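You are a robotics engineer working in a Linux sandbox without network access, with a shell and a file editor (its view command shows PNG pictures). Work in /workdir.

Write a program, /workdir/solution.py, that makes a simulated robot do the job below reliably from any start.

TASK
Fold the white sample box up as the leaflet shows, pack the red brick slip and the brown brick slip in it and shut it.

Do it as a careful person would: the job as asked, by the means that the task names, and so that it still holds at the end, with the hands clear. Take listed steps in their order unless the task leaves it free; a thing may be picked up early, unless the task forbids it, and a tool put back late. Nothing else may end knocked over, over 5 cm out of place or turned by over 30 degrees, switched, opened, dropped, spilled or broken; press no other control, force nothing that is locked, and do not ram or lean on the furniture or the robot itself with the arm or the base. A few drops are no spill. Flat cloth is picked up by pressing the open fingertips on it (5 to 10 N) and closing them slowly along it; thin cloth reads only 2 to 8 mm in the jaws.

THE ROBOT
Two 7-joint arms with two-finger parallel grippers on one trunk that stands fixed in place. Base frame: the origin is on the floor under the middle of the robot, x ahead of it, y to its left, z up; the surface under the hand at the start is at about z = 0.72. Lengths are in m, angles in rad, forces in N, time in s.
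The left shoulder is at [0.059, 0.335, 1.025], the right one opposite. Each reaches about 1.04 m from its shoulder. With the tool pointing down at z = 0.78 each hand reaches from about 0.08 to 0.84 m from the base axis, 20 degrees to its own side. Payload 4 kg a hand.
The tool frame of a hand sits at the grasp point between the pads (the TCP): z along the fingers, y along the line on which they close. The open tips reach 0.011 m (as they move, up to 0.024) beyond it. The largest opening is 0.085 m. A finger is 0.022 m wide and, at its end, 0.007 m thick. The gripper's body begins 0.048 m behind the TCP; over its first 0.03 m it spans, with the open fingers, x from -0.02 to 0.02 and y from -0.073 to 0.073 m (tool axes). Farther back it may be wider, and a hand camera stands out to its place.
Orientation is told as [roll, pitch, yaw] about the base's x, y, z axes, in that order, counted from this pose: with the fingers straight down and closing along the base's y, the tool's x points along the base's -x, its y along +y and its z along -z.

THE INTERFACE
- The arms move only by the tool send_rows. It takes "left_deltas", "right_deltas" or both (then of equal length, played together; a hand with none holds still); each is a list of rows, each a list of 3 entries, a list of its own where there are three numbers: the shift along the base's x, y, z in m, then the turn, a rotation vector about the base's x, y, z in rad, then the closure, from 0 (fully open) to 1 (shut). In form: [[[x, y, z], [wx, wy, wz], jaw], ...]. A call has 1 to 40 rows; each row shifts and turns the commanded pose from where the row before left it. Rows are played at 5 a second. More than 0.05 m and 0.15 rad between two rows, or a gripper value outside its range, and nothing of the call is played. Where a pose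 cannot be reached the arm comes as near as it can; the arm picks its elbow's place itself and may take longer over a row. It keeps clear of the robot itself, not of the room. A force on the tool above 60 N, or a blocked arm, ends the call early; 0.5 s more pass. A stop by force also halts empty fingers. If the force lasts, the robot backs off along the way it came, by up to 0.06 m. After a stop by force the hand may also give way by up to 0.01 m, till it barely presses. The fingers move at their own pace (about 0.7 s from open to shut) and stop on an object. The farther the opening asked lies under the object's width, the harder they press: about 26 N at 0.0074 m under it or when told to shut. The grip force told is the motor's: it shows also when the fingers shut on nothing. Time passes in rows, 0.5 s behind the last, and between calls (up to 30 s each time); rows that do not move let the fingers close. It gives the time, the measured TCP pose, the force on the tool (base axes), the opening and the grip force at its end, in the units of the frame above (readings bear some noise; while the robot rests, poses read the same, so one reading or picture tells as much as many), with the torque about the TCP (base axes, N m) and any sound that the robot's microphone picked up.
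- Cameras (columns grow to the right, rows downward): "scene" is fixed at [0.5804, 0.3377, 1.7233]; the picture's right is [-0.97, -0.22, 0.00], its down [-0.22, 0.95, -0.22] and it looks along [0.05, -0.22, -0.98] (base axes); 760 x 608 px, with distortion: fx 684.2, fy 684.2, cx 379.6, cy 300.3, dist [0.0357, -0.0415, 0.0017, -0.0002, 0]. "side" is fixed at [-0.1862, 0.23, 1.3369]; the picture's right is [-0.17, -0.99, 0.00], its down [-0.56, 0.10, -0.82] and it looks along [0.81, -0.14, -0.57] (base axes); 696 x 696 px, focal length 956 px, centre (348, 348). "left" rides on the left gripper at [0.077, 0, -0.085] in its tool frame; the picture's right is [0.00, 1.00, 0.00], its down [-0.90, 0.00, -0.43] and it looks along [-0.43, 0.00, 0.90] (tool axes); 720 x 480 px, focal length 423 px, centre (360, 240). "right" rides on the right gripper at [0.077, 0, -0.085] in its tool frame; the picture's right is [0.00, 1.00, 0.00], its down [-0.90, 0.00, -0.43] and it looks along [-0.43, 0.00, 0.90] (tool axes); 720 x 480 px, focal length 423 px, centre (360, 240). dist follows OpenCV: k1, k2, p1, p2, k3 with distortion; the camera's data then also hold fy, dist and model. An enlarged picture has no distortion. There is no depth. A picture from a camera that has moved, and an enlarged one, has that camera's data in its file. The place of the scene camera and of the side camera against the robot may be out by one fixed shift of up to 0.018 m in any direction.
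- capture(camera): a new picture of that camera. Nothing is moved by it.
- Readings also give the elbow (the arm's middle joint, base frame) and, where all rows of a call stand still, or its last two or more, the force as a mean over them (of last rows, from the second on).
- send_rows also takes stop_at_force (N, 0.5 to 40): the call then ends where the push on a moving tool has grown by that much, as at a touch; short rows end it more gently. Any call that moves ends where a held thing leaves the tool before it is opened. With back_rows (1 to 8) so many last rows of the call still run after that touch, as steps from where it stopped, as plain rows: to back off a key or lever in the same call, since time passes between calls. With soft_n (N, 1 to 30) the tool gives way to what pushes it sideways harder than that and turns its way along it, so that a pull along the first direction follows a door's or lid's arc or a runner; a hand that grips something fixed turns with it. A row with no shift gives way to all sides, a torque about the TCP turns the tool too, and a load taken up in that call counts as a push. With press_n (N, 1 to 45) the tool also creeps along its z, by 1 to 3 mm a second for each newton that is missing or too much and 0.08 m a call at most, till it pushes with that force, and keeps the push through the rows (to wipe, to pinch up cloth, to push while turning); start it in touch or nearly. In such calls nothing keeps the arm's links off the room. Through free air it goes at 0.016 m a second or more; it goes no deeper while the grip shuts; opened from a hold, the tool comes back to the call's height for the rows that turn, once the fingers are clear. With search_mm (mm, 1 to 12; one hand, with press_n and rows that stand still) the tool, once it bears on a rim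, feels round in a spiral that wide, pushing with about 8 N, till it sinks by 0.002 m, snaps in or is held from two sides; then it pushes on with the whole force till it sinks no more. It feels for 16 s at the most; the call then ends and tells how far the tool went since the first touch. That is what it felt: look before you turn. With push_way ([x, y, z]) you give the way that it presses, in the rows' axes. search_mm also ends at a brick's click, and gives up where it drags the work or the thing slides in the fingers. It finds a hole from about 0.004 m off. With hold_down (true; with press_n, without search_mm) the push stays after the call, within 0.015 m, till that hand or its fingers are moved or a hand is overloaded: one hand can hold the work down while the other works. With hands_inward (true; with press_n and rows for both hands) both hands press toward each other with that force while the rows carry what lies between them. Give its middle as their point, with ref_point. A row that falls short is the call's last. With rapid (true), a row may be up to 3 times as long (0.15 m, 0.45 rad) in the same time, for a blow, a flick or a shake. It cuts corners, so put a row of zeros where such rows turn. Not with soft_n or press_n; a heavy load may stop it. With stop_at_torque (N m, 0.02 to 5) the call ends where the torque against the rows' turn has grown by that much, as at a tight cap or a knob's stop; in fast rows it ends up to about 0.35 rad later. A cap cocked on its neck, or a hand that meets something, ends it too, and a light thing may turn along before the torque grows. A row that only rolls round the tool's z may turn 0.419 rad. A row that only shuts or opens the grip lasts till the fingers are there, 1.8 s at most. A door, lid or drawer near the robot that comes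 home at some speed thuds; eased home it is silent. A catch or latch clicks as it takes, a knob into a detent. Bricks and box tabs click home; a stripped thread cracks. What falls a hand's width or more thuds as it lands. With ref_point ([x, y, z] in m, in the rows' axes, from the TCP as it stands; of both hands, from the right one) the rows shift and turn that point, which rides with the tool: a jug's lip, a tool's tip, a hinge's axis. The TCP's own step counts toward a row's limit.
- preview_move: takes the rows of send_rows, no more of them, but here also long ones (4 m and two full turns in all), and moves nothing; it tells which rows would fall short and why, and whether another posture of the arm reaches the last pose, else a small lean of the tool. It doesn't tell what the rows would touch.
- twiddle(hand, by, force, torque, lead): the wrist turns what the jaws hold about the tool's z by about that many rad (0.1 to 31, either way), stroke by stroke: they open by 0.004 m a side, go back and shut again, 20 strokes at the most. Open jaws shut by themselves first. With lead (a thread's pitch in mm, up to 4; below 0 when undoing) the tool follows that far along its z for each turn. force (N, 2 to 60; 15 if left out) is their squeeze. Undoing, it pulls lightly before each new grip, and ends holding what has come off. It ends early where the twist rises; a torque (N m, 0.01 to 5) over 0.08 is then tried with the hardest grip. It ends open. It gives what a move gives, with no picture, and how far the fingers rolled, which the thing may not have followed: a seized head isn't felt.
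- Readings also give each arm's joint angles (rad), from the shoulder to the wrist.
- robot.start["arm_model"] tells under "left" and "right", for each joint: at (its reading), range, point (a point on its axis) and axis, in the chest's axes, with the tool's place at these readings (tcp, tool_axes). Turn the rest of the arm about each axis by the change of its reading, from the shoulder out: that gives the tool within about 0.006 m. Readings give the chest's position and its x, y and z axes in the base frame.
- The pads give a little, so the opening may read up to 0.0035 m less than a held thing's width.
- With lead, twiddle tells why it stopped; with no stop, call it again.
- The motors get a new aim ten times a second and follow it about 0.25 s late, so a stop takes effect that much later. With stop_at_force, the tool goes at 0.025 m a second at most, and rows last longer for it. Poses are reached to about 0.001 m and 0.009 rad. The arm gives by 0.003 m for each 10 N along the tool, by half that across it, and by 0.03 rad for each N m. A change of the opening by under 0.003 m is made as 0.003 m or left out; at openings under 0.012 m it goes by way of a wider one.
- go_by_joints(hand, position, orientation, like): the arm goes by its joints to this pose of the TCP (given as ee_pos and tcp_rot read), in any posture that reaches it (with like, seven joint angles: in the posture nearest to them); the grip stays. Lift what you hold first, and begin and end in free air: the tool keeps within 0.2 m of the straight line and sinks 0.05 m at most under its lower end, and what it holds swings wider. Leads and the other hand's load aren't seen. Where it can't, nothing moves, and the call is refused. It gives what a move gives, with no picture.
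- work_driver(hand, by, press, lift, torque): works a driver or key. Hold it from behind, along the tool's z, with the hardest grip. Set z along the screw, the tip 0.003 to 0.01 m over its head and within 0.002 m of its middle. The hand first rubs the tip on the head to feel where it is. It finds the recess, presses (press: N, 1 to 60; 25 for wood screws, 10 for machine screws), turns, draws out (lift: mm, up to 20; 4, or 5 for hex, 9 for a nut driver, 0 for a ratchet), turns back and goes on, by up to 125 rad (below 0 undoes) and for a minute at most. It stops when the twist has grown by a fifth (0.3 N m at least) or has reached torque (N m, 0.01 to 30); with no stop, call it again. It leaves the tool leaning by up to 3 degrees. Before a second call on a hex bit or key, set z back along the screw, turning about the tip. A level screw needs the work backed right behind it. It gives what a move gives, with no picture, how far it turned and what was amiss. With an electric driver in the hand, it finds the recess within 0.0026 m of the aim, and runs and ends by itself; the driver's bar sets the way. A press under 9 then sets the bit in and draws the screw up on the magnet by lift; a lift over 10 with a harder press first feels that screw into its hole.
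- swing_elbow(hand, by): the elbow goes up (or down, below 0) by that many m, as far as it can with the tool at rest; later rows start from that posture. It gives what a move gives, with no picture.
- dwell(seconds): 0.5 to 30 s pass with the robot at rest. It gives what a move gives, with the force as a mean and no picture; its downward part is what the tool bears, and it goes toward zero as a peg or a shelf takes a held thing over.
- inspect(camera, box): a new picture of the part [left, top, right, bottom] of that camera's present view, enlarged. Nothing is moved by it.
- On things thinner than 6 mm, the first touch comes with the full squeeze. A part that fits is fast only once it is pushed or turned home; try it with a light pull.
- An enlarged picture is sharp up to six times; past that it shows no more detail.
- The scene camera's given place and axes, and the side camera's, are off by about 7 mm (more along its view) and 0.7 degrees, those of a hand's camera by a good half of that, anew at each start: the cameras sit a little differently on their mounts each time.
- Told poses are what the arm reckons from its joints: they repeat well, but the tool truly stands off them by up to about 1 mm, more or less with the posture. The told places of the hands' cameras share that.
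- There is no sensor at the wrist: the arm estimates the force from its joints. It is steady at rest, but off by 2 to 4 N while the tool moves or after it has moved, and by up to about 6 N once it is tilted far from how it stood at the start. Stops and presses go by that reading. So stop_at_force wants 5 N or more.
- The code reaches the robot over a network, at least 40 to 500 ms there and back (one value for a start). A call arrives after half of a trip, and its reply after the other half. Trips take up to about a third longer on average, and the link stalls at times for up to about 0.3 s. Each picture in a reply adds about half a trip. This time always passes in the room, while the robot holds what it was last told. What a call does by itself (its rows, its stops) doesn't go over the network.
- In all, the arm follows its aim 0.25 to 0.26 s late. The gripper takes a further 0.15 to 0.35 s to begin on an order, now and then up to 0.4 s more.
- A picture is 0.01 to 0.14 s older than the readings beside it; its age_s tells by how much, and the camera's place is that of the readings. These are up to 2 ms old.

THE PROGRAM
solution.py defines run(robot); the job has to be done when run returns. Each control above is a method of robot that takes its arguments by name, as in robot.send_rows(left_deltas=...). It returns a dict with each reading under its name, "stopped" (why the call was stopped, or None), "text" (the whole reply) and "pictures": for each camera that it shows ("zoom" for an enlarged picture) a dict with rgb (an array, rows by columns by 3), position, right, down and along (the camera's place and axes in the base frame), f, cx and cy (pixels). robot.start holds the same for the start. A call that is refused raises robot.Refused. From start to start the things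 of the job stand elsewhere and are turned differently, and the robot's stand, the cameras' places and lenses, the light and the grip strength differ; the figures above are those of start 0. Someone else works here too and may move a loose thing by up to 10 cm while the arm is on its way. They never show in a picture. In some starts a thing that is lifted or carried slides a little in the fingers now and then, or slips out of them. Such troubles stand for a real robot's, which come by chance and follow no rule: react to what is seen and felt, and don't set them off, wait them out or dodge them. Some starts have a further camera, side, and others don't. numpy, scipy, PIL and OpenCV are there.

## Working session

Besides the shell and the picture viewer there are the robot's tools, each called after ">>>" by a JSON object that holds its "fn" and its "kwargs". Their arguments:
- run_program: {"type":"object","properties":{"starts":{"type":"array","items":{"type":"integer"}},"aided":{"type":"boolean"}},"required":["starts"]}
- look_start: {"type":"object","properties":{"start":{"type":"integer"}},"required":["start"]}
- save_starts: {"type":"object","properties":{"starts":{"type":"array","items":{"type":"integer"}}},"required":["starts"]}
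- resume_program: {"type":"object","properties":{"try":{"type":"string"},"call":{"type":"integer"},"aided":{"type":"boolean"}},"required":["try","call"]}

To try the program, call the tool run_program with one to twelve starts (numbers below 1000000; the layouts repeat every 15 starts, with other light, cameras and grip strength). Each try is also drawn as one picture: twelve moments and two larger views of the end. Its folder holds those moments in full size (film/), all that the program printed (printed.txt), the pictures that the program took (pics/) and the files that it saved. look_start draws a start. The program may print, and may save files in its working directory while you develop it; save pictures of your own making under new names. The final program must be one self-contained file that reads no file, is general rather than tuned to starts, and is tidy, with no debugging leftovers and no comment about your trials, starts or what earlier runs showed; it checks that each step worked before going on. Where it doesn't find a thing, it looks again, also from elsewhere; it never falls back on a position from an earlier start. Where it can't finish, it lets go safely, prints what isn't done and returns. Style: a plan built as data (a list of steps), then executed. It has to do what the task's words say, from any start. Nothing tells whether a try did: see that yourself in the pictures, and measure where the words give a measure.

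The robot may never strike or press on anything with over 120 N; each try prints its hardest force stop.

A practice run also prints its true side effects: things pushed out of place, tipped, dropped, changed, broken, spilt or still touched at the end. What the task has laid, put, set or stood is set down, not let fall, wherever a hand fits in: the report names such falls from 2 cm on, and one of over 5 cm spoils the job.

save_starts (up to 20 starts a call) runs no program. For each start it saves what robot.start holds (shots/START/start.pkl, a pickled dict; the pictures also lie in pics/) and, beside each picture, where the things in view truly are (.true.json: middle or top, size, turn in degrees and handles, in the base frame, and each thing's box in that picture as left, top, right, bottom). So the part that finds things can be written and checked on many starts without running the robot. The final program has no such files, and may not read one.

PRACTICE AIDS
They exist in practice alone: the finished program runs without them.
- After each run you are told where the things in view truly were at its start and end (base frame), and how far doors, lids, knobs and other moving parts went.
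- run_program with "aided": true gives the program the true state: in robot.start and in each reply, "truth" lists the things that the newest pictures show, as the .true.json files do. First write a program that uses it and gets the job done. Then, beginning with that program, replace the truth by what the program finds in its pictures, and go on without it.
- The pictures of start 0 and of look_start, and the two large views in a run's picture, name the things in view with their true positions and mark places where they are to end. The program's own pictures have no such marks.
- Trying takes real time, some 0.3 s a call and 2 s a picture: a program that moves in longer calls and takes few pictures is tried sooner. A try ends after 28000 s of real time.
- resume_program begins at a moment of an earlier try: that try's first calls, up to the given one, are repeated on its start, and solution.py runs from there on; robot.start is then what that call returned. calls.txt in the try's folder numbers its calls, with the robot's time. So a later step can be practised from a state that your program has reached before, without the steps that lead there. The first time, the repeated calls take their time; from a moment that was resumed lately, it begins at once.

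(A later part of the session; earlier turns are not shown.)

```bash
cd /workdir; cat dev/model.py dev/see.py
```

```text
# ---------------------------------------------------------------- the things
# The box's frame: origin on the table under the middle of the floor, y toward the lid, x to the right.
# Each panel: its parent, the way out from its hinge, the hinge's distance that way, its flat outline.

TABLE = 720.0
CARD = 3.0
CREASE = 250.0
SLIPS = ("red", "brown")


def mirrored(outline):
    return [(-x, y) for x, y in reversed(outline)]


def symmetric(half):
    return half + mirrored(half)


SIDE = [(81.5, -70.6), (121, -70.6), (121, 70.6), (81.5, 70.6)]
FRONT_EAR = [(84.5, -70.6), (84.5, -120), (109.5, -120), (119, -99.5), (119, -70.6)]
BACK_EAR = [(84.5, 70.6), (119, 70.6), (119, 95.5), (109, 116.2), (84.5, 116.2)]
WING = [(77.2, 118.5), (84, 120.4), (93, 128), (101.4, 140), (107.3, 152), (107.3, 232.3), (77.2, 243.8)]
PANELS = {
    "floor": (None, None, None, symmetric([(81.5, -74), (81.5, 74)])),
    "right side": ("floor", (1, 0), 81.5, SIDE),
    "left side": ("floor", (-1, 0), 81.5, mirrored(SIDE)),
    "right front ear": ("right side", (0, -1), 70.6, FRONT_EAR),
    "left front ear": ("left side", (0, -1), 70.6, mirrored(FRONT_EAR)),
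    "right back ear": ("right side", (0, 1), 70.6, BACK_EAR),
    "left back ear": ("left side", (0, 1), 70.6, mirrored(BACK_EAR)),
    "front wall": ("floor", (0, -1), 74.0, symmetric([(83.5, -113.3), (83.5, -74)])),
    "wall top": ("front wall", (0, -1), 113.3, symmetric([(79, -120), (79, -113.3)])),
    "inner wall": ("wall top", (0, -1), 120.0,
                   symmetric([(28, -156.5), (30, -159.5), (59, -159.5), (61, -156.5), (76, -156.5), (79, -120)])),
    "back wall": ("floor", (0, 1), 74.0, symmetric([(81.5, 74), (81.5, 113.2)])),
    "lid": ("back wall", (0, 1), 113.2, symmetric([(77.2, 113.2), (77.2, 251.2)])),
    "right lid wing": ("lid", (1, 0), 77.2, WING),
    "left lid wing": ("lid", (-1, 0), 77.2, mirrored(WING)),
    "lid flap": ("lid", (0, 1), 251.2, symmetric([(71, 251.2), (60, 281)])),
}


def along_outline(outline, spacing):
    """Points spread along a closed outline, and the outward normals there."""
    corners = np.array(outline, float)
    points, normals = [], []
    for a, b in zip(corners, np.roll(corners, -1, 0)):
        count = max(int(np.linalg.norm(b - a) / spacing + 0.5), 1)
        points += [a + (b - a) * (i + 0.5) / count for i in range(count)]
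        normals += [unit(vec(b[1] - a[1], a[0] - b[0]))] * count
    return np.array(points), np.array(normals)


@functools.lru_cache(None)
def rim(outline, thickness):
    """Points along the edges of both faces of a slab, and the way that the edge runs at each."""
    points, normals = along_outline(outline, 7)
    return (np.vstack([np.c_[points, [face * thickness / 2] * len(points)] for face in (-1, 1)]),
            np.tile(np.cross(UP, np.c_[normals, [0] * len(points)]), (2, 1)))


@functools.lru_cache(None)
def bounds(outline, thickness):
    """The outward normals of the planes that bound a slab, and how far out they lie."""
    corners = cv2.convexHull(np.float32(outline))[:, 0]
    normals = (np.roll(corners, -1, 0) - corners)[:, ::-1] * (1, -1)
    return np.vstack([np.pad(normals, ((0, 0), (0, 1))), UP, -UP]), np.r_[(normals * corners).sum(1), thickness / 2, thickness / 2]


@functools.lru_cache(None)
def blank():
    """The flat box short of its cut edges, in cells of a quarter of a millimetre around the middle one."""
    cells = np.zeros((2401, 2401), np.uint8)
    for *_, outline in PANELS.values():
        cv2.fillPoly(cells, [np.int32(4 * np.array(outline) + 1200.5)], 1)
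    return cv2.erode(cells, np.ones((3, 3))) > 0


class Thing:
    """Something made of slabs, each a rotation, a shift, a flat outline and a thickness."""

    def __init__(self, origin, yaw):
        self.origin, self.yaw = np.array(origin, float), float(yaw)

    def moved(self, x, y, yaw=0.0):
        thing = copy.copy(self)
        thing.origin, thing.yaw = self.origin + (x, y, 0), self.yaw + yaw
        return thing

    def way(self, x, y, z=0.0):
        return turn(UP, self.yaw) @ vec(x, y, z)

    def at(self, x, y, z=0.0):
        return self.origin + self.way(x, y, z)

    def local(self, points):
        return (points - self.origin) @ turn(UP, self.yaw)

    def plain(self, flat):
        return True

    def solids(self):
        """The corners of each slab."""
        return [np.array([(x, y, z) for x, y in outline for z in (-thickness / 2, thickness / 2)]) @ rotation.T + shift
                for rotation, shift, outline, thickness in self.slabs()]

    def edges(self):
        """Points along the upper edges of all slabs."""
        return np.vstack([along_outline(outline, 14)[0] @ rotation[:, :2].T + shift + UP * thickness / 2
                          for rotation, shift, outline, thickness in self.slabs()])

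    def standing(self):
        points = self.edges()
        return points[points[:, 2] > TABLE + 9.5]


class Slip(Thing):
    LENGTH, WIDTH, HEIGHT = 92.0, 50.0, 20.0

    def slabs(self):
        outline = symmetric([(self.LENGTH / 2, -self.WIDTH / 2), (self.LENGTH / 2, self.WIDTH / 2)])
        return [(turn(UP, self.yaw), self.origin + UP * self.HEIGHT / 2, outline, self.HEIGHT)]


class Leaflet(Thing):
    """Its origin is the middle of its foot; it faces along its -y and leans back."""
    WIDTH, SLOPE, LEAN = 420.0, 293.0, 25.0

    def slabs(self):
        rotation = turn(UP, self.yaw) @ turn((1, 0, 0), 90 - self.LEAN)
        return [(rotation, self.origin, symmetric([(self.WIDTH / 2, 0), (self.WIDTH / 2, self.SLOPE)]), 1.0)]

    def distance(self, points):
        """From its face and from all that is behind it."""
        x, up, ahead = np.moveaxis((points - self.origin) @ self.slabs()[0][0], -1, 0)
        return np.linalg.norm(np.maximum([abs(x) - self.WIDTH / 2, up - self.SLOPE, ahead], 0), axis=0)


class Box(Thing):
    """Where the box lies and how far each panel is folded."""

    def __init__(self, origin, yaw, angles=None):
        super().__init__(origin, yaw)
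        self.angles = {**dict.fromkeys(PANELS, 0.0), **(angles or {})}

    def folded(self, angles):
        return Box(self.origin, self.yaw, {**self.angles, **angles})

    def plain(self, flat):
        x, y = np.int32(np.clip(4 * flat + 1200.5, 0, 2400)).T
        return blank()[y, x]

    @staticmethod
    def family(names):
        """The numbers of these panels and of all that hang on them."""
        names = set(names)
        for name, (parent, *_) in PANELS.items():
            names |= {name} if parent in names else set()
        return [i for i, name in enumerate(PANELS) if name in names]

    def frames(self):
        """For each panel the rotation and shift that take its flat points (z = 0 in mid-card) into the room."""
        frames = {"floor": (turn(UP, self.yaw), self.origin + UP * CARD / 2)}
        for name, (parent, out, distance, _) in PANELS.items():
            if parent:
                rotation, shift = frames[parent]
                hinge, fold = vec(*out, 0) * distance, turn((out[1], -out[0], 0), self.angles[name])
                frames[name] = rotation @ fold, shift + rotation @ (hinge - fold @ hinge)
        return frames

    def on(self, name, points, height=0.0):
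        rotation, shift = self.frames()[name]
        return np.asarray(points, float) @ rotation[:, :2].T + rotation[:, 2] * height + shift

    def slabs(self):
        return [(*frame, PANELS[name][3], CARD) for name, frame in self.frames().items()]


# ---------------------------------------------------------------- seeing

class Camera:
    """How far a camera is out on its mount (degrees and mm, in its axes), and how it shows card and table."""

    def __init__(self, doubt):
        self.error, self.doubt, self.hues = np.zeros(6), np.repeat(doubt, 3), None


class View:
    def __init__(self, camera, picture, balls=()):
        self.camera = camera
        self.mount = np.array([picture[key] for key in ("right", "down", "along")]), 1000 * vec(*picture["position"])
        self.focal, self.centre = vec(picture["f"], picture.get("fy", picture["f"])), vec(picture["cx"], picture["cy"]) - 0.5
        self.dist = np.zeros(5) if picture.get("dist") is None else picture["dist"]
        light = np.log(cv2.GaussianBlur(np.float32(picture["rgb"][..., :3]), (0, 0), 0.8) + 4)
        self.hue, self.light = light[..., 0] - light[..., 2], light.mean(-1)
        self.hue[self.covered(np.reshape(balls, (-1, 4))) | (self.light < np.percentile(self.light, 90) - 2)] = np.nan

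    def covered(self, balls):
        """The pixels behind these balls."""
        height, width = self.hue.shape
        pixels = np.stack(np.meshgrid(np.arange(1.5, width, 4), np.arange(1.5, height, 4)), -1)
        rays = unit(np.dstack([(pixels - self.centre) / self.focal, np.ones(pixels.shape[:2])])) @ self.axes
        lines = balls[:, :3] - self.eye
        spans = (lines ** 2).sum(1) - balls[:, 3] ** 2
        mask = (rays @ lines[spans > 0].T > np.sqrt(spans[spans > 0])).any(-1)
        return cv2.resize(np.uint8(mask), (width, height), interpolation=cv2.INTER_NEAREST) > 0

    @property
    def axes(self):
        return turn(self.camera.error[:3], 1) @ self.mount[0]

    @property
    def eye(self):
        return self.mount[1] + self.camera.error[3:] @ self.mount[0]

    @property
    def tan(self):
        """For each pixel: 0 on card, 1 on the table, more on the slips, not a number where the robot is."""
        card, table = self.camera.hues
        return (self.hue - np.float32(card)) / np.float32(table - card)

    def project(self, points):
        seen = (points - self.eye) @ self.axes.T
        x, y = np.moveaxis(np.clip(seen[..., :2] / np.maximum(seen[..., 2:], 1), -50, 50), -1, 0)
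        k1, k2, p1, p2, k3 = self.dist
        r = np.minimum(x * x + y * y, 1)
        gain = 1 + r * (k1 + r * (k2 + r * k3))
        bent = [x * gain + 2 * p1 * x * y + p2 * (r + 2 * x * x), y * gain + 2 * p2 * x * y + p1 * (r + 2 * y * y)]
        return self.centre + self.focal * np.stack(bent, -1)

    def shadow(self, points):
        """Where points seem to lie on the table."""
        return self.eye + (points - self.eye) * (TABLE - self.eye[2]) / (points[..., 2:] - self.eye[2])


def sample(image, pixels):
    return cv2.remap(image, np.float32(pixels), None, cv2.INTER_LINEAR, borderValue=np.nan)


class Grid:
    """Square cells on the table around a point."""

    def __init__(self, centre, reach, cell):
        self.cell, self.half = cell, int(reach / cell)
        self.corner = centre[:2] - self.half * cell
        x, y = np.meshgrid(*(self.corner[:, None] + cell * np.arange(2 * self.half + 1)))
        self.points = np.stack([x, y, np.full_like(x, TABLE)], -1)

    def index(self, points):
        return (points[..., :2] - self.corner) / self.cell

    def filled(self, solids):
        mask = np.zeros(self.points.shape[:2], np.uint8)
        for corners in solids:
            cv2.fillConvexPoly(mask, cv2.convexHull(np.int32(16 * self.index(corners))), 1, shift=4)
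        return mask


def search(view, feature, thing, reach, yaws, cell, band=4):
    """Slides and turns a thing's silhouette to where a feature drops most from inside to outside of it."""
    size = max(np.linalg.norm(view.shadow(corners) - thing.origin, axis=1).max() for corners in thing.solids())
    stencil, field = Grid(thing.origin, 1.15 * size + 3 * band * cell, cell), Grid(thing.origin, reach + 1.15 * size, cell)
    plan = feature(field.points)
    known, plan = np.float32(np.isfinite(plan)), np.float32(np.nan_to_num(plan))
    inner = slice(field.half - int(reach / cell), field.half + int(reach / cell) + 1)
    best = (-np.inf, thing)
    for yaw in yaws:
        mask = np.float32(stencil.filled([view.shadow(corners) for corners in thing.moved(0, 0, yaw).solids()]))
        rim, score = mask - cv2.GaussianBlur(mask, (0, 0), band), 0
        for side in (1, -1):
            kernel = np.maximum(side * rim, 0) / np.maximum(side * rim, 0).sum()
            total, weight = (cv2.filter2D(image, -1, kernel, borderType=cv2.BORDER_CONSTANT)[inner, inner] for image in (plan, known))
            score = score + side * (total + 0.5 * (1 - weight))
        place = field.points[inner, inner].reshape(-1, 3)[score.argmax()]
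        best = max(best, (score.max(), thing.moved(*(place - thing.origin)[:2], yaw)), key=lambda found: found[0])
    return best


def shows(eye, points, thing, slabs):
    """Whether each sight line first meets a plain face of a thing, and neither a cut edge nor nothing."""
    nearest, met = np.full(len(points), np.inf), np.full((len(points), 2), 1e3)
    for rotation, shift, outline, thickness in slabs:
        start, way = (eye - shift) @ rotation, (points - eye) @ rotation
        normals, limits = bounds(tuple(outline), thickness)
        speed = normals @ way.T + 1e-9
        steps = (limits - normals @ start)[:, None] / speed
        enter, leave = np.where(speed < 0, steps, 0).max(0), np.where(speed > 0, steps, nearest).min(0)
        hit = enter < np.minimum(leave, nearest)
        nearest[hit], met[hit] = enter[hit], start[:2] + way[hit, :2] * enter[hit, None]
    return np.isfinite(nearest) & thing.plain(met)


class Outline:
    """The points of some slabs of a thing where a view should show its plain faces end."""

    def __init__(self, view, thing, which=None):
        self.view, slabs = view, thing.slabs()
        rims = [(i, *rim(tuple(slabs[i][2]), slabs[i][3])) for i in which or range(len(slabs))]
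        self.slab = np.concatenate([[i] * len(flat) for i, flat, _ in rims])
        self.flat = np.vstack([flat for _, flat, _ in rims])
        along = np.vstack([tangents @ slabs[i][0].T for i, _, tangents in rims])
        points = self.points(slabs)
        across = unit(np.cross(along, view.eye - points))
        probes = points + vec(-2.2, -1.3, -0.2, 0.2, 1.3, 2.2)[:, None, None] * across
        plain = shows(view.eye, probes.reshape(-1, 3), thing, slabs).reshape(6, -1)
        way = 1 * (plain[:3].all(0) & ~plain[3:5].any(0)) - (plain[3:].all(0) & ~plain[1:3].any(0))
        self.pixels, self.away = view.project(points), across * way[:, None]
        self.tangent = view.project(points + along) - self.pixels
        self.normal = unit(self.tangent[:, ::-1] * (1, -1))
        self.normal *= np.sign((self.normal * (view.project(points + self.away) - self.pixels)).sum(1, keepdims=True))
        self.size = np.linalg.norm(points - view.eye, axis=1) / view.focal[0]
        self.keep((way != 0) & np.isfinite(sample(view.hue, self.pixels[None])[0]))

    def keep(self, which):
        for name in ("slab", "flat", "pixels", "away", "tangent", "normal", "size"):
            setattr(self, name, getattr(self, name)[which])

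    def points(self, slabs):
        rotations, shifts = (np.array([slab[i] for slab in slabs])[self.slab] for i in (0, 1))
        return (rotations @ self.flat[..., None])[..., 0] + shifts

    def find(self, feature, reach):
        """For each point: how sharply a feature drops within reach of it, and how many pixels outward."""
        if not len(self.flat):
            return np.zeros((2, 0))
        span = max(int(reach / np.median(self.size)), 2)
        steps = np.arange(-span - 3, span + 4)
        lines = self.pixels[:, None] + self.normal[:, None] * steps[:, None]
        profile = np.mean([sample(feature, lines + side * self.tangent[:, None]) for side in np.linspace(-2.5, 2.5, 5)], 0)
        drop = np.nan_to_num(profile[:, :-4] + profile[:, 1:-3] - profile[:, 3:-1] - profile[:, 4:]) / 2
        drop = np.maximum(drop, 0) * (1 - 0.4 * abs(steps[2:-2]) / span)
        peak = 1 + drop[:, 1:-1].argmax(1)
        before, top, after = (drop[np.arange(len(drop)), peak + i] for i in (-1, 0, 1))
        return top, steps[peak + 2] + np.clip((after - before) / np.maximum(2 * (2 * top - before - after), 1e-6), -1, 1)

    def misses(self, slabs):
        return ((self.view.project(self.points(slabs)) - self.pixels) * self.normal).sum(1) * self.size


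def fit(views, feature, thing, reaches, cameras=(), loose=(), which=None):
    """Moves a thing, bends its loose panels and corrects the cameras till its outline lies on the edges in the views.

    Gives the thing, and how many points of its outline in view lie on an edge and how many don't.
    """
    features, loose = [feature(view) for view in views], list(loose)
    values = np.concatenate([np.zeros(3 + len(loose))] + [camera.error for camera in cameras])
    doubts = np.concatenate([[50] * 3, [4] * len(loose)] + [2 * camera.doubt for camera in cameras])

    def varied(values):
        for camera, error in zip(cameras, values[3 + len(loose):].reshape(-1, 6)):
            camera.error = error.copy()
        moved = thing.moved(*values[:3])
        return moved.folded({name: thing.angles[name] + by for name, by in zip(loose, values[3:])}) if loose else moved

    def misses(values):
        slabs = varied(values).slabs()
        return np.concatenate([outline.misses(slabs) for outline in outlines])

    for reach in reaches:
        outlines = [Outline(view, varied(values), which) for view in views]
        count = sum(len(outline.flat) for outline in outlines)
        for outline, image in zip(outlines, features):
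            drop, offset = outline.find(image, reach)
            outline.pixels += outline.normal * offset[:, None]
            outline.keep(drop > 0.27)
        values = least_squares(lambda v: np.r_[misses(v), v / doubts], values, loss="cauchy", f_scale=max(reach / 5, 0.6), max_nfev=12).x
    good = (abs(misses(values)) < 2).sum()
    return varied(values), good, count - good


def fold_to_fit(views, box, way):
    """Finds how far the panels of a way have come along it, and then how far each is off it."""
    features, which = [faces(view) for view in views], box.family(way)

    def likeness(box):
        drops = [Outline(view, box, which).find(image, 3)[0] for view, image in zip(views, features)]
        return (np.minimum(np.concatenate(drops), 0.7) - 0.2).sum()

    keys = np.array(list(way.values()), float).T
    stages = [a + (b - a) * share for a, b in zip(keys, keys[1:]) for share in np.linspace(0, 1, int(abs(b - a).sum() / 4) + 1)]
    box = max((box.folded(dict(zip(way, stage))) for stage in stages), key=likeness)
    for name in list(way) * 2 * (len(way) > 1):
        box = max((box.folded({name: np.clip(box.angles[name] + by, min(way[name]), max(way[name]))}) for by in sorted(range(-30, 31, 3), key=abs)), key=likeness)
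    return box


def faces(view):
    return -np.clip(view.tan, 0, 1.25)


def cardness(view):
    return np.clip(1 - view.tan, 0, 1)


def on_table(view, image):
    return lambda points: sample(image, view.project(points))


def guess_hues(view):
    """Of the two most common hues before the robot, card has the cooler and the table the warmer."""
    hues = on_table(view, view.hue)(Grid(vec(550, 50), 350, 5).points)
    hues = hues[np.isfinite(hues)]
    pair = np.percentile(hues, (10, 85))
    for _ in range(8):
        pair = [np.median(hues[hues < np.mean(pair)]), np.median(hues[hues >= np.mean(pair)])]
    view.camera.hues = pair


def learn_hues(view, box):
    """Takes the hue of card from within the box's outline, and that of the table from around it."""
    outline = Outline(view, box)
    card, table = (sample(view.hue, view.project(outline.points(box.slabs()) + step * outline.away)[None]) for step in (-14, 14))
    card = np.nanmedian(card)
    view.camera.hues = card, np.median(table[table > (card + np.nanpercentile(table, 70)) / 2])


def find_box(view, box, reach, yaws):
    """Card differs from the table in hue, and from the floor beyond the table in brightness."""
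    wood = view.light[view.tan > 0.6]
    bright = np.clip((view.light - (np.median(wood) if len(wood) else 0)) / 0.35, 0, 1)
    feature = on_table(view, cardness(view) * np.float32(0.4 + 0.6 * bright))
    _, box = search(view, feature, box, reach, yaws, 5)
    return search(view, feature, box, 12, range(-4, 5), 2.5)


def find_slip(view, colour, near, reach):
    tan = view.tan
    image = np.clip((tan - 1.7) / 0.5, 0, 1) if colour == "red" else np.clip((tan - 0.95) / 0.36, 0, 1.5) * (tan < 2)
    _, slip = search(view, on_table(view, image), Slip(near, 0), reach, range(-90, 90, 10), 4, 2)
    return search(view, on_table(view, image), slip, 9, range(-8, 9, 2), 1.5)


class Table:
    """What a view from above tells of the table around the flat box."""

    def __init__(self, view, box):
        self.grid = grid = Grid(vec(600, 50), 600, 3)
        tan = on_table(view, view.tan)(grid.points)
        wood = cv2.morphologyEx(np.uint8(tan > 0.62), cv2.MORPH_OPEN, np.ones((3, 3)))
        card = cv2.dilate(grid.filled(box.solids()), np.ones((5, 5)))
        _, parts = cv2.connectedComponents(wood | card)
        wood &= parts == np.median(parts[card > 0])
        top = cv2.fillConvexPoly(0 * wood, cv2.convexHull(cv2.findNonZero(wood)), 1)
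        self.inside = cv2.distanceTransform(top, cv2.DIST_L2, 5) * grid.cell
        self.other = top & ~wood & ~card & np.isfinite(tan)
        self.clear = cv2.distanceTransform(1 - (self.other & (self.inside > 9)), cv2.DIST_L2, 5) * grid.cell
        self.plan = np.where((self.inside > 6) & (card == 0), np.clip(1 - tan, 0, 1), np.nan).astype(np.float32)
        self.leaflet = self.find_leaflet(view, box)

    def read(self, image, points, beyond=0.0):
        cells = np.float32(self.grid.index(points)).reshape(len(points), -1, 2)
        return cv2.remap(image, cells, None, cv2.INTER_LINEAR, borderValue=beyond).reshape(points.shape[:-1])

    def find_leaflet(self, view, box):
        _, parts, sizes, _ = cv2.connectedComponentsWithStats(cv2.erode(self.other, np.ones((9, 9))))
        if len(sizes) < 2 or sizes[1:, 4].max() * self.grid.cell ** 2 < 8000:
            return None
        paper = self.grid.points[parts == 1 + sizes[1:, 4].argmax()]
        nearest = paper[np.argsort(np.linalg.norm(paper - box.origin, axis=1))[:len(paper) // 3]].mean(0)
        away = nearest - box.origin
        leaflet = Leaflet(nearest, np.degrees(np.arctan2(away[1], away[0])) - 90)
        for reach, yaws, cell in ((200, range(-64, 65, 8), 10), (60, range(-12, 13, 3), 6), (24, range(-3, 4), 4)):
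            _, leaflet = search(view, lambda points: self.read(self.plan, points, np.nan), leaflet, reach, yaws, cell, 3)
        return leaflet


def stages(box, way):
    return [box.folded(dict(zip(way, angles))) for angles in zip(*way.values())] or [box]


def locate(views, box, way):
    """Fits the box to the views by the panels that have not been worked on; searches around where that goes badly."""
    rest = [i for i in range(len(PANELS)) if i not in box.family(way)]
    fits = [fit(views, faces, box, (12, 6, 3), which=rest)]
    if fits[0][1] < max(2 * fits[0][2], 40):
        fits += [fit(views, faces, find_box(view, shape, 120, range(-30, 31, 6))[1], (12, 6, 3), which=rest)
                 for shape in stages(box, way) for view in views]
    return max(fits, key=lambda found: found[1] - found[2] / 3 + 15 * (found is fits[0]))


def measure(views, box, way):
    """Fits the panels of a way, and the sides and ears for as long as the front does not lock them."""
    box = fold_to_fit(views, box, way) if way else box
    free = [name for name in PANELS if name.endswith(("side", "ear")) and box.angles["front wall"] < 80]
    return fit(views, faces, box, (5, 3, 3), loose=[name for name in PANELS if name in [*way, *free] and abs(box.angles[name]) > 3])[0]
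```

```bash
cd /workdir; sed -n 252,335p dev/job.py; cat dev/dbg.py dev/truth.py dev/e2.py dev/b.sh dev/mk.py
```

```text
        self.take_hold(hand, strokes(scoop)[0], hold, -38 * UP)
        arms.move({hand: strokes(scoop[1:])}, step=8)
        self.follow(holder)
        narrowed = [arms.aim[hand]] + strokes(narrow)
        arms.move({hand: [pose for now, then in zip(narrowed, narrowed[1:]) for pose in (jaws_only(now, then[6]), then)]}, step=3)
        arms.move({hand: [pose for pose in strokes(roll) for _ in range(2)]}, step=3)
        if arms.pose(hand)[2] > TABLE + 33 or arms.width(hand) > 39:
            raise Failed("the inner wall has not come down behind the ears")
        self.follow(holder)
        arms.move({hand: [pose for pose in strokes(squeeze) for _ in range(4)]}, step=3)
        self.release(holder)
        grip = arms.aim[hand]
        press = shifted(press, box.way(0, box.local(arms.pose(hand)[:3])[1] - arms.width(hand) / 2 + 75.5))
        self.travel({holder: shifted(press, 10 * UP)}, TABLE + 70)
        arms.clicks = 0
        arms.move({holder: [press] + [self.pushing(holder, press, box.way(0, 7, -44))] * 2}, step=5)
        for again in range(3):
            if again:
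                loose = gapped(arms.pose(hand), 17)
                arms.move({hand: [arms.pose(hand)] + [loose] * 4 + [gapped(grip, 17)] + [grip] * 5}, step=8)
            arms.move({hand: [self.pushing(hand, shifted(grip, UP * (lowest(grip) - 10)), -22 * UP)] * 2}, step=4)
            if arms.clicks >= 2:
                break
        grip = arms.pose(hand)
        opened = gapped(grip, 26 if arms.clicks else 70)
        arms.move({holder: [shifted(press, 15 * UP)] + [shifted(press, 45 * UP)] * 4,
                   hand: [grip] + [opened] * 3 + [shifted(opened, 45 * UP)]}, step=15)
        if not arms.clicks:
            raise Failed("the tabs did not click home")
        box.angles.update({"left side": 88, "right side": 88, "left front ear": 90, "right front ear": 90,
                           "front wall": 89, "wall top": 80, "inner wall": 99})

    # -- moving things

    def slide(self, point, shift, force):
        """Presses a finger on a thing and draws it along the table."""
        presses = stances([(0, 0)], range(0, 360, 30)) + np.r_[point, 0, 0, 0, 0]
        hand, (press, end) = self.choose(np.stack([presses, presses + np.r_[shift, 0, 0, 0, 0]], 1), [self.box])
        self.approach({hand: shifted(press, HOVER * UP)}, [press, end])
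        push = self.pushing(hand, end, force * (0.3 * unit(shift) - UP))
        self.arms.move({hand: [press, self.pushing(hand, press, -force * UP), push, push, end, shifted(end, HOVER * UP)]}, step=6)

    def around(self, colour):
        """Points of all that stands up beside a slip."""
        return np.vstack([self.box.standing()] + [slip.edges() for name, slip in self.slips.items() if name != colour])

    def ways_to_carry(self, colour, goal):
        """Rows of poses that take a slip to a goal, low over the table, by grips that have room for the fingers."""
        slip, around = self.slips[colour], self.around(colour)
        line = np.linspace(slip.origin, goal.origin, 13)
        near = distances(around[:, :2], line[:, :2]) < 56 + np.linalg.norm(line[1] - line[0])
        line[:, 2] = np.where(near, around[:, 2:], TABLE + CARD).max(0, initial=TABLE + CARD) + 5
        walls = np.vstack([around - UP * down for down in (0, 12, 24)])
        ways = []
        for first, last, tilt, along in itertools.product(*(stances([(0, 0)], (s.yaw, s.yaw + 180))[:, 5] for s in (slip, goal)),
                                                          (0, -8, 8, -16, 16, -24, 24), (0, -18, 18)):
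            yaws = np.r_[first, np.linspace(first, last, 13), last]
            points = np.vstack([slip.origin, line, goal.origin]) + heading(yaws) * along + UP * abs(tilt) / 5
            way = np.c_[points, heading(yaws)[:, :2] * tilt, yaws, 0 * yaws]
            way[0] = gapped(shifted(way[0], 3.5 * UP), 66)
            if abs(last - first) < 200 and room_from(walls, posture("left", way[0])[0]) > -3:
                ways.append((abs(along), way))
        return np.array([way for along, way in ways if along == min(along for along, _ in ways)])

    def free_places(self, colour, reach, twist=0):
        """Places around a slip, its edges at each, and how far they are from other things; none off the free table."""
        table, slip = self.table, self.slips[colour]
        places = Grid(slip.origin, reach, reach / 20).points.reshape(-1, 3)
        edges = places[:, None] + slip.moved(0, 0, twist).edges() - slip.origin
        free = ((table.read(table.inside, edges).min(1) > 12) & (table.read(table.clear, edges).min(1) > 45)
                & (places[:, 1] > -260) & (np.linalg.norm(places[:, :2], axis=1) < 680))
        around = np.vstack([self.around(colour), 1e4 * UP])[:, :2]
        return places[free], edges[free], distances(edges[free][..., :2], around).min((1, 2), initial=999)

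    def draw_clear(self, colour):
        """Slides a slip away from what leaves the fingers no room."""
        slip = self.slips[colour]
        places, _, room = self.free_places(colour, 50)
        if not len(places) or self.holds(colour):
            raise Failed(f"there is no room to take hold of the {colour} slip")
        shift = (places[np.argmax(np.minimum(room, 45) - np.linalg.norm(places - slip.origin, axis=1) / 4)] - slip.origin) * (1, 1, 0)
        self.slide(slip.at(0, 0, Slip.HEIGHT), shift, 14)
        self.slips[colour] = slip.moved(*shift[:2])


import pickle, sys
class Spy:
    """dev only: logs every reply, keeps the truth"""
    def __init__(s, robot):
        s.r = robot; s.start = robot.start; s.T = {}; s.Refused = robot.Refused; s.n = 0; s.note(robot.start)
    def note(s, r):
        for t in r.get('truth') or []: s.T[t['name'].replace('white sample box ', '')] = t
    def __getattr__(s, name):
        def call(**kw):
            r = getattr(s.r, name)(**kw); s.note(r); s.n += 1
            if name == 'send_rows' and not OFF: open('joints.txt', 'a').write(' '.join('%.4f' % v for h in HANDS for k in ('_ee_pos', '_tcp_rot', '_joint angles', '_elbow') for v in r[h + k]) + '\n')
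            ex = [l for l in r['text'].split('\n') if l and not l.startswith(('left_', 'right_', 'time_s', 'chest', 'stops so far', 'left joints', 'right joints'))]
            if ex and name not in ('capture', 'inspect') and not OFF: log('  [%d]' % s.n, ' | '.join(ex)[:220])
            return r
        return call
OFF = False
def log(*a):
    if OFF: print(*a)
    else: print(*a, file=open('log.txt', 'a'))
def r0(a): return '[' + ','.join('%.0f' % v for v in a).replace('-0,', '0,') + ']'
def r1(a): return '[' + ','.join('%.1f' % v for v in a) + ']'
def short(k): return ''.join(w[0] for w in k.split()) if k != 'lid' else 'lid'

ARM = None
class Dev(Job):
    seen = {}; way = None; shots = None; TRUE = True; verbose = False
    def __init__(s, robot):
        s.robot = robot = Spy(robot); s.data = []
        Job.__init__(s, robot)
        move = s.arms.move
        def logged(ways, *a, **k):
            try: return move(ways, *a, **k)
            finally:
                f = sys._getframe(1); A = s.arms
                if s.box and not OFF and f.f_code.co_name != 'move':
                    B = turn(UP, s.box.yaw)
                    log(' #%d t=%.0f %s:%d' % (s.robot.n, A.reply['time_s'], f.f_code.co_name, f.f_lineno), *['%s%s F%s w%.0f' % (h[0], r0(s.box.local(A.pose(h)[:3])), r0(A.force(h) @ B), A.width(h)) for h in HANDS], 'room %.0f' % f.f_locals['room'] if f.f_code.co_name == 'travel' else '', s.changes())
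        s.arms.move = logged
    last = {}
    def changes(s):
        if 'white sample box' not in s.robot.T: return ''
        t = s.true_box(); now = {**{short(k): v for k, v in t.angles.items() if k in s.robot.T}, 'X': t.origin[0], 'Y': t.origin[1], 'A': t.yaw}
        ch = {k: v for k, v in now.items() if abs(v - s.last.get(k, 0)) > 1.9}; s.last = {**s.last, **ch}
        return ' '.join('%s=%.0f' % kv for kv in ch.items())
    def true_box(s):
        b = s.robot.T['white sample box']
        return Box(vec(1000 * b['centre'][0], 1000 * b['centre'][1], TABLE), b['yaw'], {**(s.box.angles if s.box else {}), **{k: t['now'] for k, t in s.robot.T.items() if k in PANELS}})
    def report(s, tag):
        if 'white sample box' not in s.robot.T: 
            ch = ' '.join('%s=%d' % (short(k), v) for k, v in s.box.angles.items() if abs(v - s.seen.get(k, 0)) > 3); s.seen = dict(s.box.angles)
            return log('%s t=%.0f box%s' % (tag, s.arms.reply['time_s'], r0([*s.box.origin[:2], s.box.yaw])), ch, *['%s%s' % (c, r0([*s.box.local(v.origin)[:2], wrap(v.yaw - s.box.yaw)])) for c, v in s.slips.items()])
        t = s.true_box(); now = {k: round(v) for k, v in t.angles.items()}
        ch = ' '.join('%s=%d%+d' % (short(k), v, round(s.box.angles[k] - v)) for k, v in now.items() if abs(v - s.seen.get(k, 0)) > 2 or abs(s.box.angles[k] - v) > 6); s.seen = {k: v if abs(v - s.seen.get(k, 0)) > 2 else s.seen.get(k, 0) for k, v in now.items()}
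        sl = ['%s%s e%.0f' % (c, r0(s.box.local(v.origin)[:2]), np.linalg.norm(v.origin[:2] - 1000 * vec(*s.robot.T[c + ' brick slip']['centre'][:2]))) for c, v in s.slips.items() if c + ' brick slip' in s.robot.T]
        log('%s t=%.0f box%s err%s %.1f' % (tag, s.arms.reply['time_s'], r0([*t.origin[:2], t.yaw]), r1(t.local(s.box.origin)[:2]), wrap(s.box.yaw - t.yaw)), ch, *sl)
    def view(s, name):
        v = Job.view(s, name)
        if not OFF:
            t = s.true_box() if 'white sample box' in s.robot.T else None
            s.data.append(dict(call=s.robot.n, cam=name, by=[sys._getframe(i).f_code.co_name for i in (1, 2, 3, 4)], balls=s.arms.balls(name), errors={k: (c.error.copy(), c.hues) for k, c in s.cameras.items()},
                               belief=s.box and (s.box.origin.copy(), s.box.yaw, dict(s.box.angles)), truth=t and (t.origin, t.yaw, t.angles), way=s.way,
                               slips={c: s.robot.T.get(c + ' brick slip') for c in SLIPS}))
            pickle.dump(s.data, open('data.pkl', 'wb'))
        return v
    def share(s, *a, **k):
        h, w, hold = Job.share(s, *a, **k)
        log('  share', h, r0(s.box.local(w[0, :3])), r0(w[0, 3:6]), 'hold', r0(s.box.local(hold[0, :3])), r0(hold[0, 3:6]), 'room %.0f' % room_between(posture(h, w)[0], posture(other(h), hold)[0]).min())
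        return h, w, hold
    def choose(s, *a, **k):
        h, w = Job.choose(s, *a, **k); log('  choose', sys._getframe(1).f_code.co_name, h, r0(w[0, :6]), r0(w[-1, :6])); return h, w
_locate = locate
def locate(views, box, way):
    r = _locate(views, box, way); f = sys._getframe(1)
    if not OFF: log(' ~ locate', f.f_code.co_name, 'good %d bad %d shift %.1f' % (r[1], r[2], np.linalg.norm(r[0].origin - box.origin)))
    return r
_look, _survey, _attempt = Watcher.look, Watcher.survey, attempt
def look(s, way): s.way = way; _look(s, way); s.report('LOOK')
def survey(s):
    _survey(s); s.report('SURVEY'); log('  cams', *[k + r1(c.error) for k, c in s.cameras.items()])
    if not OFF: pickle.dump(dict(errors={k: (c.error, c.hues) for k, c in s.cameras.items()}, table={k: (v if k not in ('grid', 'leaflet') else vars(v)) for k, v in vars(s.table).items()}), open('survey.pkl', 'wb'))
def attempt(job, words, action, *a):
    if words != 'look at the box': log('== %s (call %d)' % (words, job.robot.n))
    return _attempt(job, words, action, *a)
Job.look, Job.survey = look, survey
_print = print
def print(*a, **k):
    if not k and not OFF: _print('!!', *a, file=open('log.txt', 'a'))
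    _print(*a, **k)
def run(robot):
    J = Dev(robot); print('left:', [s[0] for s in execute(J, PLAN)][:1])
#!/bin/sh
cd /workdir; cat dev/core.py dev/model.py dev/plan.py dev/see.py dev/eyes.py dev/job.py dev/steps.py dev/dbg.py dev/truth.py dev/$1.py > solution.py; python3 -c "import ast;ast.parse(open('solution.py').read())"; date
# mk.py run call first_step [last_step] : builds a resume program from a logged look
import sys,glob,pickle,base64,zlib,os
d=glob.glob('/workdir/runs/'+sys.argv[1]+'*')[0]; call=int(sys.argv[2])
src=open(d+'/origin.txt').read().strip() if os.path.exists(d+'/origin.txt') else d
data=pickle.load(open(d+'/data.pkl','rb')); nxt=[e for e in data if e['call']>call]; e=nxt[0] if nxt else data[-1]
sv=pickle.load(open(src+'/survey.pkl','rb')); t=sv['table']
import numpy as np
t={k:(v.astype(np.float16) if k in('inside','clear') else v) for k,v in t.items() if k not in('plan','other','grid')}
blob=base64.b85encode(zlib.compress(pickle.dumps((e['errors'],e['belief'],t,src)))).decode()
last=sys.argv[4] if len(sys.argv)>4 else ''
open('/workdir/dev/er.py','w').write('''def run(robot):
    import base64, zlib
    errors, belief, t, src = pickle.loads(zlib.decompress(base64.b85decode(%r)))
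    open('origin.txt','w').write(src)
    J = Dev(robot); J.cameras = {k: Camera((0.4, 4)) for k in errors}; J.robot.n = %d
    for k, (e, h) in errors.items(): J.cameras[k].error, J.cameras[k].hues = e, h
    J.box = Box(*belief); J.table = T = Table.__new__(Table); T.grid = Grid(vec(600, 50), 600, 3)
    T.inside, T.clear = np.float32(t['inside']), np.float32(t['clear']); T.leaflet = Leaflet(t['leaflet']['origin'], t['leaflet']['yaw'])
    J.arms.clicks = 2
    if 'white sample box' in J.robot.T and J.box.angles['front wall'] > 80: J.box.angles.update({'wall top': 80, 'inner wall': 99})
    J.look({})
    print('left:', [s[0] for s in execute_steps(J, PLAN[%s:%s])][:1])
''' % (blob,call,sys.argv[3],last))
os.system('/workdir/dev/b.sh er')
```

```bash
cd /workdir; grep -v "^ #" runs/066_start241/log.txt | cut -c1-220; echo; ls -la runs/066_start241 runs/066_start241/pics | tail -20
```

```text
== find the things (call 0)
  [1] left hand out of reach, approached as far as the arm can: row 1
  [2] right hand out of reach, approached as far as the arm can: row 1
  [6] left hand out of reach, approached as far as the arm can: row 1
  [10] right hand out of reach, approached as far as the arm can: row 1
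SURVEY t=34 box[573,22,-76] err[1.4,-2.6] 0.4  red[-76,-213] e3 brown[46,-254] e1
  cams scene[-0.6,0.7,-0.3,14.5,-14.6,2.7] right[-0.2,-0.2,0.4,-0.2,4.6,-2.3] left[0.2,0.4,0.2,6.8,3.9,2.4] side[0.0,0.0,0.0,0.0,0.0,0.0]
== fold the left side up (call 15)
  share left [-140,0,2] [0,1,104] hold [25,0,10] [16,-28,-30] room 37
 ~ locate has_moved good 153 bad 35 shift 2.0
  [26] left hand out of reach, approached as far as the arm can: row 1
 ~ locate look good 98 bad 52 shift 0.9
LOOK t=69 box[573,21,-76] err[2.7,-2.6] 0.8 ls=85-1 lfe=-39-2 lbe=-39+3 red[-80,-212] e3 brown[42,-254] e1
== fold the right side up (call 29)
  share right [140,0,2] [-3,-2,-75] hold [-25,0,10] [0,32,120] room 33
 ~ locate has_moved good 177 bad 40 shift 1.2
 ~ locate look good 96 bad 32 shift 0.9
LOOK t=105 box[572,21,-76] err[1.2,-2.1] 0.6 rs=85+0 rfe=-39+0 rbe=-39+3 red[-78,-212] e3 brown[45,-254] e1
== fold the right back ear in (call 42)
  share right [117,65,11] [2,-8,-75] hold [-25,-20,4] [-10,6,60] room 37
 ~ locate has_moved good 271 bad 37 shift 0.6
 ~ locate look good 267 bad 61 shift 0.4
LOOK t=131 box[572,22,-76] err[1.8,-2.6] 0.5 rbe=81-3 red[-77,-212] e3 brown[46,-255] e2
== fold the right front ear in (call 53)
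  share right [113,-69,11] [-15,-4,-75] hold [-25,20,6] [10,6,60] room 36
 ~ locate has_moved good 239 bad 48 shift 0.5
 ~ locate look good 276 bad 77 shift 1.2
LOOK t=157 box[572,22,-76] err[1.0,-1.9] 0.6 rfe=80+3 red[-76,-213] e3 brown[47,-256] e2
== fold the left front ear in (call 64)
  share left [-117,-65,11] [-15,-4,-75] hold [25,20,6] [10,-6,-60] room 38
 ~ locate has_moved good 219 bad 51 shift 1.1
 ~ locate look good 290 bad 75 shift 1.2
LOOK t=193 box[571,21,-76] err[0.3,-2.7] 0.8 lfe=77+1 red[-77,-210] e3 brown[46,-254] e2
== fold the left back ear in (call 75)
  share left [-113,69,11] [13,12,105] hold [25,-20,3] [0,0,-60] room 43
 ~ locate has_moved good 249 bad 52 shift 0.9
 ~ locate look good 249 bad 101 shift 0.4
LOOK t=217 box[571,21,-76] err[1.5,-2.8] 0.6 lbe=85+0 red[-78,-210] e3 brown[47,-253] e4
== crease the front (call 86)
  share right [0,-167,1] [0,-3,15] hold [0,58,6] [10,6,60] room 36
 ~ locate has_moved good 111 bad 55 shift 1.2
 ~ locate look good 161 bad 47 shift 5.8
LOOK t=257 box[573,22,-76] err[0.6,1.9] 1.1 fw=20-9 wt=6+0 iw=75+1 red[-36,-255] e6 brown[46,-260] e4
== roll the front over the ears and lock it (call 102)
  share left [-30,-70,18] [-5,17,105] hold [60,-72,46] [4,-14,-45] room 36
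  share left [-30,-70,18] [-5,17,105] hold [15,25,6] [10,-6,0] room 37
 ~ locate has_moved good 145 bad 157 shift 1.3
  [115] heard: click, click
 ~ locate look good 155 bad 50 shift 3.7
LOOK t=305 box[575,24,-75] err[1.0,2.1] 0.5 rs=89-1 ls=89-1 rfe=90+0 lfe=90+0 fw=89-2 wt=91-41 iw=88-2 red[-37,-258] e6 brown[44,-264] e2
== pack the red slip (call 119)
  choose grasp right [319,-10,724,0,0,20] [574,54,723,0,0,16]
 ~ locate has_moved good 196 bad 62 shift 5.2
 ~ locate look good 263 bad 138 shift 0.7
LOOK t=332 box[575,24,-75] err[1.7,1.9] 0.5 wt=91-41 brown[42,-266] e4 red[-29,8] e3
== push the red slip aside (call 132)
  choose push_aside right [592,-12,730,0,0,15] [591,-8,730,0,0,15]
 ~ locate has_moved good 71 bad 24 shift 5.7
 ~ locate look good 245 bad 131 shift 3.6
LOOK t=349 box[574,28,-76] err[2.4,1.1] 0.7 wt=91-41 brown[49,-265] e4 red[-30,8] e3
== pack the brown slip (call 139)
  choose grasp right [332,-89,724,0,0,32] [588,-2,723,0,0,15]
 ~ locate has_moved good 182 bad 84 shift 4.6
 ~ locate look good 248 bad 138 shift 1.5
LOOK t=377 box[574,29,-76] err[1.8,1.1] 0.5 wt=91-41 red[-33,10] e3 brown[34,4] e6
== bring the lid within reach (call 152)
  choose draw_near right [507,10,746,0,0,104] [331,-72,746,0,0,114]
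  [154] right hand out of reach, approached as far as the arm can: row 1
 ~ locate has_moved good 54 bad 34 shift 3.2
 ~ locate look good 256 bad 130 shift 3.5
LOOK t=401 box[396,-40,-65] err[2.2,2.1] 0.0 wt=88-38 iw=91-5 red[-34,10] e2 brown[36,6] e5
== fold the right lid wing up (call 161)
  share right [126,190,2] [-16,-9,-65] hold [-25,190,8] [0,22,120] room 35
 ~ locate has_moved good 123 bad 35 shift 1.6
  [172] left hand out of reach, approached as far as the arm can: row 1
  [174] right hand out of reach, approached as far as the arm can: row 1
 ~ locate look good 238 bad 88 shift 1.4
LOOK t=436 box[395,-38,-66] err[1.3,1.1] 0.9 wt=88-38 rlw=92-1 red[-31,11] e5 brown[39,8] e7
== fold the left lid wing up (call 176)
  share left [-126,190,2] [8,5,115] hold [25,170,8] [0,-22,-60] room 34
 ~ locate has_moved good 163 bad 84 shift 2.4
 ~ locate look good 291 bad 90 shift 2.5
LOOK t=465 box[395,-39,-66] err[0.9,0.1] -0.0 wt=88-38 llw=91+2 red[-31,12] e4 brown[33,8] e3
== fold the lid flap up (call 189)
  share left [0,300,2] [1,0,24] hold [0,135,5] [-10,-6,-90] room 37
 ~ locate has_moved good 144 bad 18 shift 1.4
 ~ locate look good 298 bad 88 shift 0.7
LOOK t=493 box[393,-41,-66] err[0.8,-0.4] 0.2 wt=88-38 lf=68+1 red[-32,15] e4 brown[36,5] e6
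== crease the back wall (call 202)
  share left [-20,251,9] [-6,6,-66] hold [36,-7,28] [11,-19,-30] room 34
  [204] left hand out of reach, approached as far as the arm can: row 1
 ~ locate has_moved good 168 bad 35 shift 2.3
 ~ locate look good 150 bad 138 shift 1.5
LOOK t=520 box[393,-41,-66] err[2.5,-2.0] 0.8 wt=88-38 bw=10+0 lid=4-1 red[-35,12] e3 brown[35,7] e6
== shut the lid (call 215)
  share left [30,258,16] [1,0,25] hold [-45,-74,45] [-34,12,19] room 35
  [217] right hand out of reach, approached as far as the arm can: row 1
 ~ locate has_moved good 151 bad 36 shift 1.4
 ~ locate look good 151 bad 83 shift 1.9
LOOK t=562 box[392,-42,-66] err[2.8,-0.1] 0.6 rbe=90-10 lbe=90-5 wt=88-38 bw=90+14 lid=92-32 lf=88+2 red[-35,11] e3 brown[34,7] e6
== shut the lid (call 232)
  share right [30,-26,72] [7,-13,25] hold [-45,-74,44] [-29,-4,-157] room 52
 ~ locate has_moved good 73 bad 99 shift 4.2
  [245] left hand out of reach, approached as far as the arm can: row 1
  [247] left hand out of reach, approached as far as the arm can: row 1
 ~ locate look good 125 bad 100 shift 3.0
LOOK t=602 box[393,-41,-67] err[0.3,2.1] 0.8 rbe=89-9 wt=88-38 lid=94-71 red[-33,7] e3 brown[37,4] e6
== shut the lid (call 249)
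  share right [30,48,141] [7,-13,24] hold [-45,-74,44] [-29,-4,-158] room 52

-rw-r--r-- 1 agent agent    200 Jan  1  1970 257_left.json
-rw-r--r-- 1 agent agent 354083 Jan  1  1970 257_left.png
-rw-r--r-- 1 agent agent    199 Jan  1  1970 258_right.json
-rw-r--r-- 1 agent agent 528209 Jan  1  1970 258_right.png
-rw-r--r-- 1 agent agent    199 Jan  1  1970 271_left.json
-rw-r--r-- 1 agent agent 375184 Jan  1  1970 271_left.png
-rw-r--r-- 1 agent agent    203 Jan  1  1970 272_right.json
-rw-r--r-- 1 agent agent 559864 Jan  1  1970 272_right.png
-rw-r--r-- 1 agent agent    202 Jan  1  1970 275_right.json
-rw-r--r-- 1 agent agent 534001 Jan  1  1970 275_right.png
-rw-r--r-- 1 agent agent    199 Jan  1  1970 276_left.json
-rw-r--r-- 1 agent agent 396880 Jan  1  1970 276_left.png
-rw-r--r-- 1 agent agent    195 Jan  1  1970 289_left.json
-rw-r--r-- 1 agent agent 395599 Jan  1  1970 289_left.png
-rw-r--r-- 1 agent agent    204 Jan  1  1970 290_right.json
-rw-r--r-- 1 agent agent 563146 Jan  1  1970 290_right.png
-rw-r--r-- 1 agent agent    202 Jan  1  1970 293_right.json
-rw-r--r-- 1 agent agent 529348 Jan  1  1970 293_right.png
-rw-r--r-- 1 agent agent    200 Jan  1  1970 294_left.json
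-rw-r--r-- 1 agent agent 394793 Jan  1  1970 294_left.png
```

```bash
cd /workdir; cat dev/rp.py dev/m.py dev/vis.py; ls runs/066_start241/pics | grep png | tail -12; python3 dev/m.py 066_start241 "2[789]*" 3 520; cat runs/066_start241/pics/294_left.json
```

```text
import sys,glob,json,pickle,re; sys.path.insert(0,'/workdir')
import numpy as np,cv2,solution as S
def pic(f):
    j=json.load(open(f[:-4]+'.json')); j['rgb']=cv2.imread(f)[...,::-1]; return j
def load(run):
    """entries of data.pkl with their views"""
    d=glob.glob('/workdir/runs/'+run+'*')[0]; data=pickle.load(open(d+'/data.pkl','rb'))
    files=[f for f in sorted(glob.glob(d+'/pics/*.png')) if not f.split('/')[-1].startswith('000_')]
    files=files[len(files)-len(data):]
    for e,f in zip(data,files):
        assert f.endswith(e['cam']+'.png'),(f,e['cam']); e['file']=f
    return data
def view(e):
    c=S.Camera((.4,4)); c.error,c.hues=e['errors'][e['cam']]; return S.View(c,pic(e['file']),e['balls'])
def draw(v,f,things,feature=None):
    im=cv2.imread(f); im=cv2.resize(im,None,fx=1.5,fy=1.5)
    for t,col in zip(things,((0,255,0),(0,0,255),(255,0,0))):
        for p in S.Outline(v,t).pixels: cv2.circle(im,tuple(np.int32(p*1.5+.75)),2,col,-1)
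    return im
import sys,cv2,numpy as np,glob
# montage: m.py run pattern cols width [indices]
d=sorted(glob.glob('runs/*'))[-1] if sys.argv[1]=='-' else glob.glob('runs/'+sys.argv[1]+'*')[0]
f=sorted(glob.glob(d+'/'+('' if '/' in sys.argv[2] else 'pics/')+sys.argv[2]+'.png')); cols=int(sys.argv[3]); w=int(sys.argv[4])
if len(sys.argv)>5: f=[f[i] for i in eval(sys.argv[5])] if ':' not in sys.argv[5] else eval('f['+sys.argv[5]+']')
ims=[]
for x in f:
    i=cv2.imread(x); i=cv2.resize(i,(w,int(w*i.shape[0]/i.shape[1])),interpolation=cv2.INTER_AREA); cv2.putText(i,x.split('/')[-1][:-4],(3,14),0,0.5,(0,255,0),1); ims.append(i)
h=max(i.shape[0] for i in ims); ims=[np.pad(i,((0,h-i.shape[0]),(0,0),(0,0))) for i in ims]
while len(ims)%cols: ims.append(ims[0]*0)
cv2.imwrite('v/a.png',np.vstack([np.hstack(ims[i:i+cols]) for i in range(0,len(ims),cols)])); print(d,len(f))
import numpy as np, cv2, json, glob
def load(path):
    c=json.load(open(path[:-4]+'.json')); c={k:(np.array(v) if isinstance(v,list) else v) for k,v in c.items()}
    c['rgb']=cv2.imread(path)[:,:,::-1]; return c
def project(c,P):
    d=np.asarray(P,float)-c['position']; z=d@c['along']; x=d@c['right']/z; y=d@c['down']/z
    if c.get('dist') is not None:
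        k1,k2,p1,p2,k3=c['dist']; r=x*x+y*y; g=1+r*(k1+r*(k2+r*k3))
        x,y=x*g+2*p1*x*y+p2*(r+2*x*x),y*g+p1*(r+2*y*y)+2*p2*x*y
    return np.stack([c['cx']+c['f']*x,c['cy']+c.get('fy',c['f'])*y],-1)
def rect(c,o,a,xr,yr,z,s):
    # image: columns = box y, rows = box x
    X,Y=np.meshgrid(np.arange(xr[0],xr[1],1/s),np.arange(yr[0],yr[1],1/s),indexing='ij')
    P=np.stack([o[0]+(np.cos(a)*X-np.sin(a)*Y)/1000,o[1]+(np.sin(a)*X+np.cos(a)*Y)/1000,0*X+z],-1)
    uv=project(c,P).astype(np.float32)-0.5
    return cv2.remap(np.ascontiguousarray(c['rgb']),uv[...,0],uv[...,1],cv2.INTER_CUBIC)
253_left.png
254_right.png
257_left.png
258_right.png
271_left.png
272_right.png
275_right.png
276_left.png
289_left.png
290_right.png
293_right.png
294_left.png
runs/066_start241 8
{"position": [0.1948, -0.0631, 0.8746], "right": [-0.3388, 0.9325, -0.1247], "down": [0.5266, 0.2979, 0.7962], "along": [0.7796, 0.2041, -0.5921], "f": 423.2, "cx": 360.0, "cy": 240.0, "age_s": 0.027}
```

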